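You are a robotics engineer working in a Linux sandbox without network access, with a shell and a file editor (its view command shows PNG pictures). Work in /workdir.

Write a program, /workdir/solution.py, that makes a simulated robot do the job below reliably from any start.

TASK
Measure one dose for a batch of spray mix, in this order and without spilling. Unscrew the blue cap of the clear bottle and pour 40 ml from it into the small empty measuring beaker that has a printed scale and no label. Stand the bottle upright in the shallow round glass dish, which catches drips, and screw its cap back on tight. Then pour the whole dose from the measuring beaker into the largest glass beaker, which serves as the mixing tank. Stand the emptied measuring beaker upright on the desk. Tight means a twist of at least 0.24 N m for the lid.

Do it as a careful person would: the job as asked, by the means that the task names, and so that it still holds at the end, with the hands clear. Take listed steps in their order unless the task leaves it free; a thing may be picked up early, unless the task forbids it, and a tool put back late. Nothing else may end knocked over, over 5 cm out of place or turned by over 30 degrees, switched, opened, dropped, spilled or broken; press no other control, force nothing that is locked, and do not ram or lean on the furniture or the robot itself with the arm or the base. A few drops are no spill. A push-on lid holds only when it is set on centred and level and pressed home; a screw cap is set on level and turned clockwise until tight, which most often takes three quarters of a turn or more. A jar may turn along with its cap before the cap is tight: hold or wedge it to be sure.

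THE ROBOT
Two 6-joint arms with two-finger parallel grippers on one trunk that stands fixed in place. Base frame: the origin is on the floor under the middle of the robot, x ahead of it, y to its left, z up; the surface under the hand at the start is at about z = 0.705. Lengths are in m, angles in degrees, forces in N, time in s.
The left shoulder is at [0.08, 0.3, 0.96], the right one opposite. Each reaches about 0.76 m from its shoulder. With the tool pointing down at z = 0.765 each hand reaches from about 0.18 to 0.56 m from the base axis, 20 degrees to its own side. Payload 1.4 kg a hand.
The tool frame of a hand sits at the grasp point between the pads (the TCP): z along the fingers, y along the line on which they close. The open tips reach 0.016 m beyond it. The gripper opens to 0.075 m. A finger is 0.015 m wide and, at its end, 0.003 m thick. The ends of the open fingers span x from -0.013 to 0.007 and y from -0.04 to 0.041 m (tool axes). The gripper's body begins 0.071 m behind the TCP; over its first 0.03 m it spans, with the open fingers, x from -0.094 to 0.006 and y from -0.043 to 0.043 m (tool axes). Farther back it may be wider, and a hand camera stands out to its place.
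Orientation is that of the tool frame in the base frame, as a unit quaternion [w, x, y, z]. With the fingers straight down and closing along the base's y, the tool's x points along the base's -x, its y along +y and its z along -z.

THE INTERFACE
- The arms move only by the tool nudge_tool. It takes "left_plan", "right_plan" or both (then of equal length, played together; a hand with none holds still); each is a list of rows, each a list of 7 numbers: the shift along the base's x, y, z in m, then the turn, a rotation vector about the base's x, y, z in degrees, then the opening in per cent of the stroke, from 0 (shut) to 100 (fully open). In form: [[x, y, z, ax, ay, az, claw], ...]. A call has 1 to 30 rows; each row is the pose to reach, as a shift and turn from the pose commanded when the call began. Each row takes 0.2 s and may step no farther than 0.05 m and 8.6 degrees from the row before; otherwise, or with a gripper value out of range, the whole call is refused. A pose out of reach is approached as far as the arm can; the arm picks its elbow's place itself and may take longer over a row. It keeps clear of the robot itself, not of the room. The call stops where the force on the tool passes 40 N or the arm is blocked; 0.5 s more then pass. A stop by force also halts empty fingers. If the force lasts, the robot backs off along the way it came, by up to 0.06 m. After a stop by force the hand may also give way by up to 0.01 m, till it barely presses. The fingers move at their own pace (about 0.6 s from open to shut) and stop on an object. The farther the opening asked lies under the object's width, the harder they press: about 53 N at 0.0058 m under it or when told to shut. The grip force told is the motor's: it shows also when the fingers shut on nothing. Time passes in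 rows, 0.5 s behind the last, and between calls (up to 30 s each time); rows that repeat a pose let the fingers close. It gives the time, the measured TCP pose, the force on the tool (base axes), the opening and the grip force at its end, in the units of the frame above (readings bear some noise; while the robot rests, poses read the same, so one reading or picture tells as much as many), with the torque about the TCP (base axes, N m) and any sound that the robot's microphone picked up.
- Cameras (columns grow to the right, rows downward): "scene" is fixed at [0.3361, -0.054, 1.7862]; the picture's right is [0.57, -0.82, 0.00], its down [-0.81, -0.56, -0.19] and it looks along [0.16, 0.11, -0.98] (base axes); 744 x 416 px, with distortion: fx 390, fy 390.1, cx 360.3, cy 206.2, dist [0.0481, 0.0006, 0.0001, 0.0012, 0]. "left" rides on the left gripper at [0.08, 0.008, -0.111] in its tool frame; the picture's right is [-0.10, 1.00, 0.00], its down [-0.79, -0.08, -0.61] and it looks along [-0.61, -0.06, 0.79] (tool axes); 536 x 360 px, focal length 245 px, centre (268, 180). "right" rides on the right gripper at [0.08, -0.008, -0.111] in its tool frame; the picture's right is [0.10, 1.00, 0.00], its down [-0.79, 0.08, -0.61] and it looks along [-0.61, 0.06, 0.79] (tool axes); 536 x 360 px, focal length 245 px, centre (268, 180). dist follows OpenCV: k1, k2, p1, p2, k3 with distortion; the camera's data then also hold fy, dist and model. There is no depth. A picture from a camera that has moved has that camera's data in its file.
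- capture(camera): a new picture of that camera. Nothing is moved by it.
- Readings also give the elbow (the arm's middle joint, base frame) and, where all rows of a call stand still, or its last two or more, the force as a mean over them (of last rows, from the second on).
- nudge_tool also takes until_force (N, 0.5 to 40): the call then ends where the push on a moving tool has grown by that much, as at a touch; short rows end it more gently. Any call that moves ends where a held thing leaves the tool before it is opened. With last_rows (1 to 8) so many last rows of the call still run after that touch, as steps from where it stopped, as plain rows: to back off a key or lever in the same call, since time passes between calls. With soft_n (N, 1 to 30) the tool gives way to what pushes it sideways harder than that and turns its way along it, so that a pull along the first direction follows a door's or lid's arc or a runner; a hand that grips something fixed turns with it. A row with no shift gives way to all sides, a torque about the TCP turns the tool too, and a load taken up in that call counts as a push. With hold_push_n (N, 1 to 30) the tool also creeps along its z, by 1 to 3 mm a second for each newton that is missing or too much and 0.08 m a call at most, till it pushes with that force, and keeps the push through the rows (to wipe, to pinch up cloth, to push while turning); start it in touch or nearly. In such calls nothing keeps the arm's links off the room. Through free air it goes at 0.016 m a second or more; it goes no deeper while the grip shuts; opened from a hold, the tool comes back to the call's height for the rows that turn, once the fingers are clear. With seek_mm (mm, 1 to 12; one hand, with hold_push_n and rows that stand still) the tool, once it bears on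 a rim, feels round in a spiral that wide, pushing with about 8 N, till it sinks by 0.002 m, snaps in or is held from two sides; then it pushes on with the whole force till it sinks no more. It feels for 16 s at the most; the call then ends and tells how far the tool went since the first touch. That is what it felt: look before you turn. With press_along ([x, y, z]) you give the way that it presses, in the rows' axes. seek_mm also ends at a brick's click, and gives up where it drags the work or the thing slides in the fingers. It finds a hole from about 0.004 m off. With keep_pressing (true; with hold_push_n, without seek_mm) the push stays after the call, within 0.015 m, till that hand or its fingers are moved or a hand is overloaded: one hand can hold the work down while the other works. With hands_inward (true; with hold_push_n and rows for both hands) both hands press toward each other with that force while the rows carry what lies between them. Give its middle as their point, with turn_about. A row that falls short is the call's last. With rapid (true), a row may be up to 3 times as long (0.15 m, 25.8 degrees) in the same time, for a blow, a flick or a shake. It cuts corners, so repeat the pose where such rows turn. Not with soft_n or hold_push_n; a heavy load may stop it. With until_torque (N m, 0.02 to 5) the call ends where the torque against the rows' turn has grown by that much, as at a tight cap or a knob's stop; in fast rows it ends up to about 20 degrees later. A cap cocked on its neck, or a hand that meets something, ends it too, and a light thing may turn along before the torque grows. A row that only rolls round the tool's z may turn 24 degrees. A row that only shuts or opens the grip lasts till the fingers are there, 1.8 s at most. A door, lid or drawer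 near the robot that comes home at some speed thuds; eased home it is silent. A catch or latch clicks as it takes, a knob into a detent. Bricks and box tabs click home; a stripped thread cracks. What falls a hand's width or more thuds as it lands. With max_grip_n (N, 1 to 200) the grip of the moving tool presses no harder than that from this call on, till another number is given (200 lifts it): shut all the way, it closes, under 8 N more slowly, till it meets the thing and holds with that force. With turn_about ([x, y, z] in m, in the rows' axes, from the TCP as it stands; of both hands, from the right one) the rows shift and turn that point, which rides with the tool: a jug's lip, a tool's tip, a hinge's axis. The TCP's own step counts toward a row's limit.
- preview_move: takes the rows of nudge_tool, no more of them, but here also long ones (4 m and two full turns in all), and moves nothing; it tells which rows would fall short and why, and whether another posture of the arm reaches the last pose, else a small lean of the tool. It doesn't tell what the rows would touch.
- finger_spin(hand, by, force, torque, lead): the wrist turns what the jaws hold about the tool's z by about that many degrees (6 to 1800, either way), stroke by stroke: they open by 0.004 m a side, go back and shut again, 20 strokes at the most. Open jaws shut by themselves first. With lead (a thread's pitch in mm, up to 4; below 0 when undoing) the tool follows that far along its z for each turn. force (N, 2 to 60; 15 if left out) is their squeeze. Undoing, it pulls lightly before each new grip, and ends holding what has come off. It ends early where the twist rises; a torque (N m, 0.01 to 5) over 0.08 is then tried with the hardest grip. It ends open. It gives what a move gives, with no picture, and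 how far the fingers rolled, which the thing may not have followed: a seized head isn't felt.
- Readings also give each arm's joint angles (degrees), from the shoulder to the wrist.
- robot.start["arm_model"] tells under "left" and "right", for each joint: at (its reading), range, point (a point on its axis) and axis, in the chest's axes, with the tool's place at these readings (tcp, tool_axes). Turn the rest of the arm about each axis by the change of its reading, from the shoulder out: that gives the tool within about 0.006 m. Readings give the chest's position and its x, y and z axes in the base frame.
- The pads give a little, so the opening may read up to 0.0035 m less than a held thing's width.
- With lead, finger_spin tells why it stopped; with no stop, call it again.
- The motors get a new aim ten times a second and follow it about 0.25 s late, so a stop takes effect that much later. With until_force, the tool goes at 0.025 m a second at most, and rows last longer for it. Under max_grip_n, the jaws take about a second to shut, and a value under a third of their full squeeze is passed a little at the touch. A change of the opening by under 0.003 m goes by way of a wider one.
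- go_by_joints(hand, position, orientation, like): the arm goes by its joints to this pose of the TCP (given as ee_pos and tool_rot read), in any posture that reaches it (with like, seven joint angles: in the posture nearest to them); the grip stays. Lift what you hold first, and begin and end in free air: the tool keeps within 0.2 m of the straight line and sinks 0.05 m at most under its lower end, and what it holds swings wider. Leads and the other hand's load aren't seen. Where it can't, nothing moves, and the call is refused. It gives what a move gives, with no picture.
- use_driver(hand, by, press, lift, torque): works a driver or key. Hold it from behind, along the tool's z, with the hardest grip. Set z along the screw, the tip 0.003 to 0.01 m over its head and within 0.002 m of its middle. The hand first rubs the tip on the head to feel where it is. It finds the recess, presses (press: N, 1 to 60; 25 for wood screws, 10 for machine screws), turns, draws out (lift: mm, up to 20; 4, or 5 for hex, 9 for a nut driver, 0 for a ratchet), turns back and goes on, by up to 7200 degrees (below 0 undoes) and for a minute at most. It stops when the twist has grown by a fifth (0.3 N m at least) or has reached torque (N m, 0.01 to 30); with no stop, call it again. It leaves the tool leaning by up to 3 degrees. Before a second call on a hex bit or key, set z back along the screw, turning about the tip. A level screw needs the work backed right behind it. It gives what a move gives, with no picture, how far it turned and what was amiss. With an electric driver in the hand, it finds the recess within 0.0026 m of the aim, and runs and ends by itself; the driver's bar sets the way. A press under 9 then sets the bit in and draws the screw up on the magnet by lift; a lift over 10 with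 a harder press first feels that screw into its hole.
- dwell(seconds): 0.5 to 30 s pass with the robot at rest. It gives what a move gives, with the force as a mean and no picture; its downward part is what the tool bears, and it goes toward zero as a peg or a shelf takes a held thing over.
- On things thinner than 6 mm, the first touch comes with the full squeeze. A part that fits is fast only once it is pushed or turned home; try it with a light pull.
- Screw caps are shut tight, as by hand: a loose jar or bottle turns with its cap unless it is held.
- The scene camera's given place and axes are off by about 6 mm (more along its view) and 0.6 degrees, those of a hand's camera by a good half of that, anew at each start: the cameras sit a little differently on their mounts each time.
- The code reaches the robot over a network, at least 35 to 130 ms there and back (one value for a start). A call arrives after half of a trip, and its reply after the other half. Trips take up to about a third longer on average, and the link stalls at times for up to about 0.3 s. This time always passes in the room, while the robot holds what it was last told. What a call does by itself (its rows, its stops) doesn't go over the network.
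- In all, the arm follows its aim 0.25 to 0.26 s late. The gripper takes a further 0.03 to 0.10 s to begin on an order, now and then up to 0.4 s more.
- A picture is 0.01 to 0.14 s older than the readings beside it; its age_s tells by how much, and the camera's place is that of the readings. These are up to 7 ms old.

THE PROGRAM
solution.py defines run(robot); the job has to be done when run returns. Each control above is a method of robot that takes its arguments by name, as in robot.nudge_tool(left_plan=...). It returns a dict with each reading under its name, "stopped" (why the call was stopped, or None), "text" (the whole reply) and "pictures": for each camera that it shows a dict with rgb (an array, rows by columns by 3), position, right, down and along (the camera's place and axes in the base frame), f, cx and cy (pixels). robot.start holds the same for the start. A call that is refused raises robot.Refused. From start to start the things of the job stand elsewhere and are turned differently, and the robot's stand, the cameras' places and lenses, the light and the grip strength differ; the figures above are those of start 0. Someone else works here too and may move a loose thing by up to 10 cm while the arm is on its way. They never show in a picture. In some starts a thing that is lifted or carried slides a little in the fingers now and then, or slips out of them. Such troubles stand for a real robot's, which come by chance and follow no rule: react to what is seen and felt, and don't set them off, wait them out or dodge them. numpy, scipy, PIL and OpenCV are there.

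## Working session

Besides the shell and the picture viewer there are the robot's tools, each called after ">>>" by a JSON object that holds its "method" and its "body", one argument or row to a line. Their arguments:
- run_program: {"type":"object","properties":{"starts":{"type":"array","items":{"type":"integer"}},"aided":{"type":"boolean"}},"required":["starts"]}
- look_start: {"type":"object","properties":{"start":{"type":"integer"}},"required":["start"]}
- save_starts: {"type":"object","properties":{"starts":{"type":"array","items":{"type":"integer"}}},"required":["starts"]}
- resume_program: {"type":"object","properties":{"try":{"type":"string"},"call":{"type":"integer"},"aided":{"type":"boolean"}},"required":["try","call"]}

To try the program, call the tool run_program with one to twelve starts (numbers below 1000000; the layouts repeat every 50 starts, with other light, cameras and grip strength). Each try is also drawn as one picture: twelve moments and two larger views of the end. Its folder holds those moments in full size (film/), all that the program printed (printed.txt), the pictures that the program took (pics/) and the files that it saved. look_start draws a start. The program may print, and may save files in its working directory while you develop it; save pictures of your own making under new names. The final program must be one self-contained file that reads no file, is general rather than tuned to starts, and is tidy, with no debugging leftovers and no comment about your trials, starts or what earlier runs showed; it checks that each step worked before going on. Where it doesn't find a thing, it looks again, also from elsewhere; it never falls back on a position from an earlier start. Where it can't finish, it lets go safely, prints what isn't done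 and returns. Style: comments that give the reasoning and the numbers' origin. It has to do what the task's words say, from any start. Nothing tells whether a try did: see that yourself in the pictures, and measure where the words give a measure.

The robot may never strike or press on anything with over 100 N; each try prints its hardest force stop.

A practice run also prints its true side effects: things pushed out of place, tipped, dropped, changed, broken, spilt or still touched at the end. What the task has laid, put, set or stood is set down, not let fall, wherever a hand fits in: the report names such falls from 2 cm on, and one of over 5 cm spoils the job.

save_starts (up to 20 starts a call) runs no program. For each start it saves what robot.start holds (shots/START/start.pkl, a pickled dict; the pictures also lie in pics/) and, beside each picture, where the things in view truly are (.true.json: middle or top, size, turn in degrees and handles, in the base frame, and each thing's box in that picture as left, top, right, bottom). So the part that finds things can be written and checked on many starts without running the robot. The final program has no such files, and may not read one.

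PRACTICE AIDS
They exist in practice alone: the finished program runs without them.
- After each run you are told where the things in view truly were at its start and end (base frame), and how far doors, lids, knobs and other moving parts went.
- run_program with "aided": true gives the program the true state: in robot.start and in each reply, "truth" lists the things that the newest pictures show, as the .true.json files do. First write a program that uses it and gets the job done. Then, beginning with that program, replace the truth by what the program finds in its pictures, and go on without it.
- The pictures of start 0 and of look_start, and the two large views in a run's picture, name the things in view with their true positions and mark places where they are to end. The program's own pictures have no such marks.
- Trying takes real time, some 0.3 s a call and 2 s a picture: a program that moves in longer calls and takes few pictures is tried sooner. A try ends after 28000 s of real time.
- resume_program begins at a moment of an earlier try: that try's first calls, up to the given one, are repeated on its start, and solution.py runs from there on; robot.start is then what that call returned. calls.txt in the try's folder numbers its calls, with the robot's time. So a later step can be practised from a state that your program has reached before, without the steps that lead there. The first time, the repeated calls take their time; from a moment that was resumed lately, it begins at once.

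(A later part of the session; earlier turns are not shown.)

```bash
            if heading is None:
                return None
            # Short of the dish the camera has it in view beside the bottle.
            dish, posts, other = on_desk(self.feet["dish"]), self.desk.posts(), self.desk.other_arm(right)
            options = [(0.0001 * abs(side) + 0.05 * abs(z - 0.05),
                        right.held.standing(dish - 0.09 * toward(heading + side) + z * UP, heading))
                       for side in range(-90, 91, 30) for z in (0.05, 0.1)]
            pose = roomiest(options, lambda pose: self.desk.room(right, [pose], posts, other))
            return None if pose is None else (pose, heading)
        (_, heading), _, _ = self.approach(right, "dish", plan, lambda view: self.see_glass(view, "dish"))
        self.check_bottle_in_hand()
        for _ in range(2):
            # The bottle has 9 mm to spare on each side; the dish shows through it as long as it hangs above.
            above = right.held.standing(self.feet["dish"] + 0.03 * UP, heading)
            self.desk.travel(right, above)
            right.settle(above, 0.003, 2)
            seen = self.see_glass(right.look(), "dish", 0.02)
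            if seen is None:
                raise Trouble("the dish is not under the bottle")
            self.feet["dish"] = seen[0]
            if apart(seen[0], right.held_point()) < 0.008:
                break
        right.settle(right.held.standing(self.feet["dish"] + 0.025 * UP, heading), 0.002, 2)
        self.put_down(right, self.feet["dish"][2] + DISH_FLOOR)
        self.in_dish, self.dish_home = True, (right.held_point(), right.heading)

    def slide_dish(self, spot, heading):
        """Slides the bottle, which takes its dish along and turns it. It bears on the desk only lightly."""
        right = self.right
        foot, start = right.held_point(), right.heading
        parts = int(np.ceil(max(apart(spot, foot) / 0.07, abs(heading - start) / 20)))
        for share in np.r_[np.linspace(0, 1, parts + 1)[1:], 1.0]:
            p, R = right.held.standing(foot + share * flat(spot - foot), start + share * (heading - start))
            p[2] = 2 * right.pose[0][2] - right.aim[0][2] - 0.002
            right.follow([(p, R)], 0.01, 4.0)
            self.feet["dish"] = self.feet["bottle"] = right.held_point()

    def return_dish(self):
        self.take_bottle()
        self.desk.travel(self.left, self.aside(self.left))
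        self.slide_dish(*self.dish_home)
        self.let_go(self.right)
        self.desk.travel(self.right, self.aside(self.right))

    # ------------------------------------------------------------------------------------------ the dose

    def bottle_tipped(self, rim, heading, azimuth, tilt):
        """The lip comes in and down as the bottle tips, to 18 mm over the middle of the rim."""
        foot_clear = DESK + 0.04 + MOUTH_HEIGHT * np.cos(np.radians(tilt)) + 0.02 * np.sin(np.radians(tilt))
        z = max(rim[2] + 0.018 + 0.001 * max(0.0, 76 - tilt), foot_clear)
        lip = np.r_[rim[:2], z] - (0.002 + 0.07 * max(0.0, 1 - tilt / 72)) * toward(azimuth)
        return self.right.held.pouring(lip, heading, azimuth, tilt, MOUTH_HEIGHT, MOUTH_RADIUS)

    def plan_pour(self):
        """How the right hand tips the bottle, and where the left camera sees both the neck and the liquid."""
        left, right, desk = self.left, self.right, self.desk
        foot = on_desk(self.feet["beaker"])
        rim, posts, nobody = foot + Gauge.RIM_HEIGHT * UP, desk.posts(), np.array([[9.0, 9.0, 9.0, 0.0]])
        beside = desk.posts(ignore=["beaker"])
        wanted = np.vstack([circle(rim, UP, 0.032, 6), circle(foot, UP, 0.028, 6), rim + 0.055 * UP])
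        # From 35 degrees above, the desk is the liquid's background; from close by, a millilitre is most of a pixel.
        views = []
        for azimuth, elevation, distance, sidelong, lean in itertools.product(
                range(0, 181, 15), (36, 29, 44), (0.17, 0.2, 0.24), (-45, -30, 0, 30, 45), (25, 40, 55)):
            camera = foot + 0.025 * UP + distance * (np.cos(np.radians(elevation)) * toward(azimuth) + np.sin(np.radians(elevation)) * UP)
            R = tool_frame(azimuth + 180 + sidelong, lean)
            pose = camera - R @ left.camera, R
            if in_plain_view("left", *pose, wanted):
                sight = np.vstack([camera + np.linspace(0.1, 0.8, 6)[:, None] * (end - camera) for end in (foot, rim)])
                views.append((0.0004 * abs(elevation - 36) + 0.1 * (distance - 0.17), azimuth, pose, np.c_[sight, np.full(12, 0.015)]))
        plans = {}

        def room(way):
            azimuth, heading = way
            poses = [self.bottle_tipped(rim, heading, azimuth, tilt) for tilt in (98, 85, 70, 50, 25, 0)]
            gap = desk.room(right, poses, posts, nobody, load_posts=beside)
            if gap < 0.004:
                return gap
            sweep = desk.other_arm(left, poses)
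            pouring = desk.balls(right, poses[1])[0]

            def view_room(view):
                return min(desk.room(left, [view[0]], posts, sweep), gap_to_posts(view[1], beside) + 0.02,
                           gap_to_balls(view[1], pouring) + 0.02)
            # The ring is fitted best from within 65 degrees of its axis.
            view = roomiest([(dislike + 0.0001 * abs(azimuth - 45 - at), (pose, sight))
                             for dislike, at, pose, sight in views if abs(azimuth - at) < 70], view_room)
            if view is None:
                return -1.0
            plans[way] = view[0], heading, azimuth
            return min(gap, view_room(view))
        ahead = bearing("right", foot)
        way = roomiest([(0.00015 * (abs(offset - 100) + abs(between - 35)), (ahead + offset, ahead + offset - between))
                        for offset in (100, 85, 115, 70, 130, 55) for between in (35, 20, 50)], room, enough=0.025)
        return plans.get(way)

    def pour_dose(self):
        left, right = self.left, self.right
        self.take_bottle()
        (_, heading, azimuth), view, axis = self.approach(left, "beaker", self.plan_pour, lambda v: self.see_glass(v, "beaker"))
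        gauge = Gauge(view, self.feet["beaker"], axis)
        rim = on_desk(self.feet["beaker"]) + Gauge.RIM_HEIGHT * UP
        if right.held_point()[2] < DESK + 0.6 * CARRY_HEIGHT:
            right.lift(CARRY_HEIGHT)
        self.desk.travel(right, self.bottle_tipped(rim, heading, azimuth, 0))
        self.check_bottle_in_hand()
        tilt, to_left = 0.0, np.zeros(3)

        def tip_to(angle, seconds=0.0):
            nonlocal tilt
            path = [self.bottle_tipped(rim, heading, azimuth, t) for t in np.linspace(tilt, angle, int(abs(angle - tilt) / 8) + 2)[1:]]
            poses, tilt = paced([right.pose] + path, 0.02, 6.0), angle
            right.play(poses + poses[-1:] * max(0, round((seconds - 0.5) / 0.2) - len(poses)))

        def watch():
            """The left camera sees ring and rim together, which tells where the rim is for the right arm."""
            nonlocal rim, to_left
            view = left.look()
            ring = right.held_point(RING_HEIGHT)
            seen = fit_ring(view, ring + to_left, 0.035, right.pose[1] @ right.held.axis)
            if seen is not None:
                to_left = seen - ring
                rim = ring + swing(gauge.axis, UP) @ (gauge.rim - seen)
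            return view, seen is not None
        try:
            tip_to(35)
            for angle in (60, 60, 72, 74):
                tip_to(angle)
                view, aimed = watch()
            if not aimed:
                raise Trouble("the left hand's camera does not find the bottle's neck over the beaker")
            if self.see_glass(view, "beaker", 0.01) is None:
                raise Trouble("the measuring beaker is no longer under the bottle")
            gauge.zero(view)
            self.meter(gauge, tip_to, lambda: watch()[0], tilt)
        finally:
            if right.held:
                tip_to(0)

    def meter(self, gauge, tip_to, watch, tilt):
        """Tips the bottle on by small steps until the calm surface stands at the dose.

        A bottle this size gives 6 to 7 ml for a degree when it lies about level, and gives them over some seconds.
        """
        volume, rate = 0.0, 0.0
        for _ in range(45):
            coming = volume + 2.5 * rate
            step = 1.5 if volume == 0 else np.clip((DOSE + 2 - coming) / 14, 0.0, 1.0)
            tilt += step
            if tilt > 104:
                break
            before = self.readings["time"]
            tip_to(tilt, 1.4)
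            last, (volume, _) = volume, gauge.read(watch())
            volume = max(volume, last - 3)
            rate = max(0.0, volume - last) / (self.readings["time"] - before)
            if volume + 0.5 * rate > DOSE + 1.5:  # ripples read about 3 ml high
                tip_to(tilt - 8, 3.0)
                volume, rate = gauge.read(watch())[0], 0.0
                self.dose = volume
                if volume > DOSE - 1.5:
                    print(f"{volume:.1f} ml are in the measuring beaker")
                    return
                tip_to(tilt - 1)
        self.dose = volume
        raise Trouble(f"the measuring beaker holds {volume:.0f} ml")

    # ------------------------------------------------------------------------------------------ the tank

    @staticmethod
    def beaker_tipped(held, rim, heading, azimuth, tilt):
        """The lip stays inside the tank's near rim, as low as the beaker's own wall allows."""
        wall = min(0.072 * np.cos(np.radians(tilt)), 0.034 / np.tan(np.radians(max(tilt, 1))))
        lip = rim + (0.024 + max(0.0, wall)) * UP - 0.014 * toward(azimuth)
        return held.pouring(lip, heading, azimuth, tilt, 0.072, 0.025)

    def plan_emptying(self, held):
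        """A pose that shows the tank, the heading and the azimuth to tip toward, and the room that this has."""
        left, desk, foot = self.left, self.desk, on_desk(self.feet["tank"])
        rim, posts, other = foot + 0.125 * UP, desk.posts(ignore=["beaker"]), desk.other_arm(left)
        beside = desk.posts(ignore=["beaker", "tank"])

        def room(way):
            poses = [self.beaker_tipped(held, rim, *way, tilt) for tilt in (125, 105, 85, 60, 30, 0)]
            return desk.room(left, poses, posts, other, WIDTHS["beaker"], held, beside)
        # Tipped partly forward, the beaker pours clear of the lower finger.
        ahead = bearing("left", foot)
        way = roomiest([(0.00003 * abs(offset) + 0.0001 * abs(abs(between) - 60), (ahead + offset, ahead + offset + between))
                        for offset in range(-90, 91, 15) for between in (-60, 60, -45, 45, -72, 72)], room, enough=0.02)
        if way is None:
            return None
        options = [(0.0001 * abs(turned) + 0.05 * abs(back - 0.11) + 0.05 * (z - 0.15),
                    held.standing(foot - back * toward(way[0] + turned) + z * UP, way[0] + turned))
                   for turned in range(-60, 61, 20) for back in (0.11, 0.07, 0.15) for z in (0.15, 0.18)]
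        pose = roomiest(options, lambda pose: desk.room(left, [pose], posts, other, WIDTHS["beaker"], held))
        return None if pose is None else (pose, *way, room(way))

    def beaker_grip(self, heading, lean, back=0.0, up=0.0):
        return self.feet["beaker"] + (0.046 + up) * UP + (0.003 - back) * toward(heading), tool_frame(heading, lean)

    def take_beaker(self):
        left, desk = self.left, self.desk
        if left.held:
            return

        def plan():
            posts, other, emptying = desk.posts(ignore=["beaker"]), desk.other_arm(left), {}

            def room(grip):
                poses = [self.beaker_grip(*grip, back, up) for back, up in ((0, 0), (0.015, 0.03), (0.05, 0.06))]
                gap = desk.room(left, poses, posts, other, STROKE)
                if gap > 0 and grip[1] not in emptying:
                    emptying[grip[1]] = self.plan_emptying(Held("beaker", poses[0], self.feet["beaker"]))
                return min(gap, emptying[grip[1]][3] + 0.01) if emptying.get(grip[1]) else -1.0
            ahead = bearing("left", self.feet["beaker"])
            grip = roomiest([(0.00005 * abs(offset) + 0.0003 * abs(lean - 40), (ahead + offset, lean))
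                             for offset in range(-90, 91, 15) for lean in (40, 30, 48)], room)
            return None if grip is None else (self.beaker_grip(*grip, 0.05, 0.06), grip)
        (_, grip), _, axis = self.approach(left, "beaker", plan, lambda view: self.see_glass(view, "beaker"))
        self.feet["beaker"] = left.set_plumb(axis, self.feet["beaker"])
        left.settle(self.beaker_grip(*grip, 0.015, 0.03), 0.003, 2, 0.015)
        seen = self.see_glass(left.look(), "beaker", 0.015)
        if seen is None:
            raise Trouble("the measuring beaker is not before the left hand")
        self.feet["beaker"] = seen[0]
        left.settle(self.beaker_grip(*grip), 0.002, 3, 0.012)
        left.shut_on("beaker", self.feet["beaker"], max_grip_n=30)
        self.beaker_home = self.feet["beaker"], left.heading

    def empty_beaker(self):
        left = self.left
        self.take_beaker()
        if left.held_point()[2] < DESK + 0.6 * CARRY_HEIGHT:
            left.lift(CARRY_HEIGHT)
        (_, heading, azimuth, _), _, _ = self.approach(left, "tank", lambda: self.plan_emptying(left.held),
                                                       lambda view: self.see_glass(view, "tank"))

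        def tipped(*tilts):
            return [self.beaker_tipped(left.held, self.feet["tank"] + 0.125 * UP, heading, azimuth, tilt) for tilt in tilts]
        self.desk.travel(left, *tipped(0))
        left.follow(tipped(*range(10, 51, 10)), 0.02, 7.0)
        left.settle(*tipped(50), 0.004, 2)
        seen = self.see_glass(left.look(), "tank", 0.02)
        if seen is not None:
            self.feet["tank"] = seen[0]
        # 40 ml reach the lip at about 65 degrees and are out by 95; the rest drains the last drops.
        left.follow(tipped(*range(55, 96, 5)), 0.02, 3.5)
        left.follow(tipped(*range(100, 126, 5)), 0.02, 6.0)
        left.wait(2.0)
        left.follow(tipped(*range(120, -1, -10)), 0.03, 8.0)

    def stand_beaker(self):
        left = self.left
        if left.held:
            self.carry(left, *self.beaker_home)
            self.put_down(left, self.beaker_home[0][2])
            self.let_go(left)
        self.desk.travel(left, self.aside(left))

    # ------------------------------------------------------------------------------------------- trouble

    def recover(self, trouble):
        """Brings the hands back to where a step can begin anew."""
        if isinstance(trouble, Slipped) and trouble.name != "cap":
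            self.feet[trouble.name] = on_desk(trouble.arm.lost_at)
            trouble.arm.open()
        for arm in (self.left, self.right):
            if arm.held and arm.held.name == "cap" and self.capped:
                arm.open()
            if not arm.held and arm.pose[0][2] < DESK + 0.19:
                arm.open()
                arm.settle(raised(arm.pose, DESK + 0.2 - arm.pose[0][2]), 0.02, 2, 0.015)

    def give_up(self):
        """Stands whatever the hands hold on the desk and takes them away."""
        for arm in (self.right, self.left):
            if arm.held:
                self.put_down(arm)
                self.let_go(arm)


def run(robot):
    job = Job(robot)
    steps = [("find the things", job.survey),
             ("unscrew the cap", job.uncap),
             ("pour 40 ml into the measuring beaker", job.pour_dose),
             ("stand the bottle in the dish", job.stand_in_dish),
             ("screw the cap on tight", job.recap),
             ("slide the dish back to its place", job.return_dish),
             ("pour the dose into the tank", job.empty_beaker),
             ("stand the measuring beaker on the desk", job.stand_beaker)]
    for number, (name, step) in enumerate(steps):
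        for _ in range(3):
            try:
                step()
                break
            except (Trouble, robot.Refused) as trouble:
                print(f"While trying to {name}: {trouble}")
                job.recover(trouble)
        else:
            print("Not done: " + "; ".join(name for name, _ in steps[number:]))
            job.give_up()
            return
    print("The job is done.")
EOF
python - <<'EOF'
s=open('/workdir/src/p2_vision.py').read()
a=s.index('def blue_blobs');b=s.index('def cap_edge')
s=s[:a]+'''def blue_blobs(view, z):
    """The places of round blue patches that have the cap's size if they lie at this height, the likeliest first."""
    mask = cv2.morphologyEx((blueness(view.rgb) > 0.25).astype(np.uint8), cv2.MORPH_OPEN, np.ones((5, 5)))
    _, _, stats, middles = cv2.connectedComponentsWithStats(mask)
    blobs = []
    for (_, _, width, height, area), middle in zip(stats[1:], middles[1:]):
        place = view.at_height(middle, z)
        size = np.sqrt(area / np.pi) / view.scale(place) / CAP_RADIUS
        if 0.65 < size < 1.6 and area > 0.45 * max(width, height) ** 2:
            blobs.append((abs(np.log(size)), place))
    return [place for _, place in sorted(blobs, key=lambda blob: blob[0])]


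'''+s[b:]
open('/workdir/src/p2_vision.py','w').write(s)
EOF
cat > ../dev/mock.py <<'EOF'
"""Kinematic mock: checks planning and flow for all layouts, with perfect vision."""
import sys,pickle,time,traceback
import numpy as np
for _f in ('p1_geometry','p2_vision','p3_motion','p4_job'): exec(compile(open('/workdir/src/%s.py'%_f).read(),_f,'exec'))
N=dict(beaker="one hundred millilitre beaker", dish="petri dish", tank="large beaker",bottle="working methanol bottle")
LAY=pickle.load(open('/workdir/dev/lay.pk','rb'))
class Mock:
    class Refused(Exception): pass
    def __init__(s,T):
        s.T={k:v.copy() for k,v in T.items()};s.t=0;s.calls=0;s.pics=0;s.minspare=99;s.vol=0;s.low={}
        s.cmd={h:(np.array([.4,-.3*sd,.885]),tool_frame(0,0)) for h,sd in SIDE.items()};s.at=dict(s.cmd);s.op={h:.075 for h in SIDE};s.hold={h:None for h in SIDE}
        s.twist=0;s.capfree=False;s.start=s.reply();s.start['pictures']={h:None for h in SIDE}
    def reply(s,stopped=None):
        r=dict(stopped=stopped,time=s.t)
        for h in SIDE:
            x,y,z,w=Rotation.from_matrix(s.at[h][1]).as_quat();r[h+'_ee_pos']=list(s.at[h][0]);r[h+'_tool_rot']=[w,x,y,z];r[h+'_opening']=s.op[h]
        return r
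    def capture(s,camera): s.pics+=1;return {'pictures':{camera:None}}
    def ring(s):
        if s.hold['right']: p,R=s.at['right'];return p+R@(s.hold['right'][1]+RING_HEIGHT*s.hold['right'][2])
        return s.T['bottle']+RING_HEIGHT*UP
    def nudge_tool(s,**kw):
        s.calls+=1;stop=None
        for h in SIDE:
            rows=kw.get(h+'_plan')
            if not rows: continue
            assert len(rows)<=30;p0,R0=prev=s.cmd[h]
            for r in rows:
                pose=(p0+r[:3],from_rotvec(r[3:6])@R0)
                assert strides(prev,pose,.05,8.6)<=1,('row too long',r)
                q=joints_for(h,*pose);sp=-99 if q is None else np.min([q-JOINT_LOW,JOINT_HIGH-q]);s.minspare=min(s.minspare,sp)
                if h=='left' and s.hold[h] and s.hold[h][0]=='cap' and not s.capfree:
                    s.twist+=rotvec(pose[1]@prev[1].T)[2]
                    if s.twist<0 and 'until_torque' in kw: s.twist=0;stop='torque';pose=prev;break
                prev=pose;s.t+=.2
            s.cmd[h]=prev;p,R=prev;p=p.copy()
            if 'seek_mm' in kw: p=p+(s.ring()-p-R@s.job.seat[0]);s.cmd[h]=(p,R);s.capfree=False
            elif s.hold[h] and s.hold[h][0]=='cap' and s.twist>290 and rows[-1][2]>.02: s.capfree=True
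            if s.hold[h] and s.hold[h][0]!='cap':
                f=p+R@s.hold[h][1];fl=DESK+(.004 if apart(f,s.T['dish'])<.012 or s.job.in_dish and s.hold[h][0]=='bottle' else 0);p[2]+=max(0,fl-f[2]);s.T[s.hold[h][0]]=p+R@s.hold[h][1]
                if s.job.in_dish and h=='right': s.T['dish']=on_desk(f)
            s.at[h]=(p,R);c=rows[-1][6]
            if c>0: s.hold[h]=None;s.op[h]=.075*c/100
            elif not s.hold[h]:
                s.t+=.8
                n='bottle' if h=='right' else 'cap' if apart(p,s.T['bottle'])<.02 else 'beaker'
                s.op[h]=WIDTHS[n]-.002;s.hold[h]=(n,(s.T.get(n,p)-p)@R,UP@R)
            if h=='right' and s.hold[h]: s.vol=max(s.vol,6.5*(angle_between(R@s.hold[h][2],UP)-85))
        s.t+=.5
        return s.reply(stop)
M=None
class FV:
    def __init__(s,*a): pass
class FL:
    def __init__(s,v): pass
    def bottle_axis(s,n): return UP
    def find(s,name,near,r): return (.6 if apart(near,M.T[name])<r+.01 else 0),M.T[name].copy(),UP
class FG(Gauge):
    def __init__(s,v,foot,axis): s.pose=np.r_[foot+s.RIM_HEIGHT*UP,0,0]
    def zero(s,v): pass
    def read(s,v): return (M.vol if M.vol>8 else 0),.6
View,Lines,Gauge=FV,FL,FG
camera_place=lambda h,p: CAMERA_PLACE[h]
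fit_cap=lambda v,near,r,shape,axis=UP: M.ring()+CAP_TIGHT*UP
fit_ring=lambda v,near,r,axis=UP,under_cap=False: M.ring()
def survey(self):
    for arm in (self.left,self.right): arm.follow([self.aside(arm)])
    self.feet.update({k:v.copy() for k,v in M.T0.items()});places=np.array(list(self.feet.values()))
    self.desk.back=max(M.T0['beaker'][0]+.15,places[:,0].max()+.075);self.desk.wall=min(Desk.WALL_Y,places[:,1].min()-.28);self.desk.front=M.T0['beaker'][0]-.15
Job.survey=survey
def ffa(self,view,name,near=None): self.feet[name]=M.T[name].copy()
Job.find_from_above=ffa
_init=Job.__init__
def init(self,r): _init(self,r);r.job=self
Job.__init__=init
_roomiest=roomiest;LOG=[]
def roomiest(options,room,**kw):
    t=time.time();o=_roomiest(options,room,**kw);who=sys._getframe(1).f_code.co_qualname.replace('Job.','').replace('.<locals>','').replace('Desk.','')
    LOG.append((who,None if o is None else room(o),time.time()-t,o));return o
def one(T0,T=None,verbose=False):
    global M
    M=Mock(T or T0);M.T0=T0;LOG.clear();import io,contextlib;out=io.StringIO();t=time.time()
    with contextlib.redirect_stdout(out):
        try: run(M)
        except Exception: print(traceback.format_exc()[-700:])
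    worst={}
    for w,r,dt,o in LOG:
        if r is not None and not w.endswith('.room'): worst[w]=min(worst.get(w,1),r)
    st=M.job.station
    txt=out.getvalue().replace('The job is done.','').replace(' ml are in the measuring beaker','ml').replace('\n',' ')
    return txt,'t%.0f c%d p%d cpu%.0f spare%.0f'%(M.t,M.calls,M.pics,time.time()-t,M.minspare)+(' W(%.2f,%.2f) drag%.2f'%(*st[0][:2],apart(st[0],T0['dish'])) if st else '')+' '+' '.join('%s:%.0f'%(w,r*1000) for w,r in worst.items() if r<.02)
def layout(s): return {k:on_desk(LAY[s][n]['centre']) for k,n in N.items()}
if __name__=='__main__':
    for s in map(int,sys.argv[1:]) if sys.argv[1:] else range(20): print(s,*one(layout(s)),flush=True)
EOF
cd ../dev; python mock.py 0 7 9 18
```

```text
0 41.5ml While trying to pour the dose into the tank: the left hand has no room at the beaker While trying to pour the dose into the tank: the left hand has no room at the beaker While trying to pour the dose into the tank: the left hand has no room at the beaker Not done: pour the dose into the tank; stand the measuring beaker on the desk  t184 c126 p59 cpu2 spare11 W(0.43,-0.11) drag0.12 plan_station:19
7 41.5ml While trying to pour the dose into the tank: the left hand has no room at the beaker While trying to pour the dose into the tank: the left hand has no room at the beaker While trying to pour the dose into the tank: the left hand has no room at the beaker Not done: pour the dose into the tank; stand the measuring beaker on the desk  t187 c124 p58 cpu2 spare18 W(0.38,-0.16) drag0.17 take_bottle.plan:20
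9 While trying to unscrew the cap: there is no spot at which both hands can work on the cap While trying to unscrew the cap: there is no spot at which both hands can work on the cap While trying to unscrew the cap: there is no spot at which both hands can work on the cap Not done: unscrew the cap; pour 40 ml into the measuring beaker; stand the bottle in the dish; screw the cap on tight; slide the dish back to its place; pour the dose into the tank; stand the measuring beaker on the desk  t20 c16 p5 cpu0 spare22 
18 41.5ml While trying to pour the dose into the tank: the left hand has no room at the beaker While trying to pour the dose into the tank: the left hand has no room at the beaker While trying to pour the dose into the tank: the left hand has no room at the beaker Not done: pour the dose into the tank; stand the measuring beaker on the desk  t201 c132 p59 cpu1 spare20 W(0.38,-0.14) drag0.31 
```

```bash
cd /workdir; ls; wc -l src/*.py dev/*.py
```

```text
dev
pics
runs
shots
solution.py
src
start0
tab.py
   181 src/p1_geometry.py
   448 src/p2_vision.py
   291 src/p3_motion.py
   727 src/p4_job.py
    69 dev/base.py
    38 dev/coll.py
    41 dev/e1.py
    42 dev/e2.py
    51 dev/e3.py
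    63 dev/e4.py
   107 dev/e5.py
   122 dev/e6.py
   131 dev/e7.py
    64 dev/e8.py
    19 dev/kin.py
    94 dev/mock.py
    15 dev/mont.py
    36 dev/rec.py
    15 dev/t1.py
    21 dev/t10.py
    25 dev/t11.py
    10 dev/t12.py
    15 dev/t13.py
    36 dev/t14.py
    30 dev/t15.py
    24 dev/t16.py
    20 dev/t17.py
    19 dev/t18.py
    13 dev/t19.py
     9 dev/t2.py
    11 dev/t20.py
    20 dev/t21.py
    24 dev/t22.py
    12 dev/t23.py
    11 dev/t24.py
    28 dev/t25.py
    51 dev/t26.py
     9 dev/t27.py
    18 dev/t28.py
    24 dev/t3.py
    17 dev/t4.py
    16 dev/t5.py
    25 dev/t6.py
    28 dev/t7.py
     6 dev/t8.py
    25 dev/t9.py
    20 dev/u.py
    20 dev/u1.py
     7 dev/u2.py
   136 dev/vis0.py
   117 dev/vis1.py
    52 dev/vis2.py
    33 dev/vis3.py
    29 dev/vis4.py
   119 dev/xlib.py
  3634 total
```

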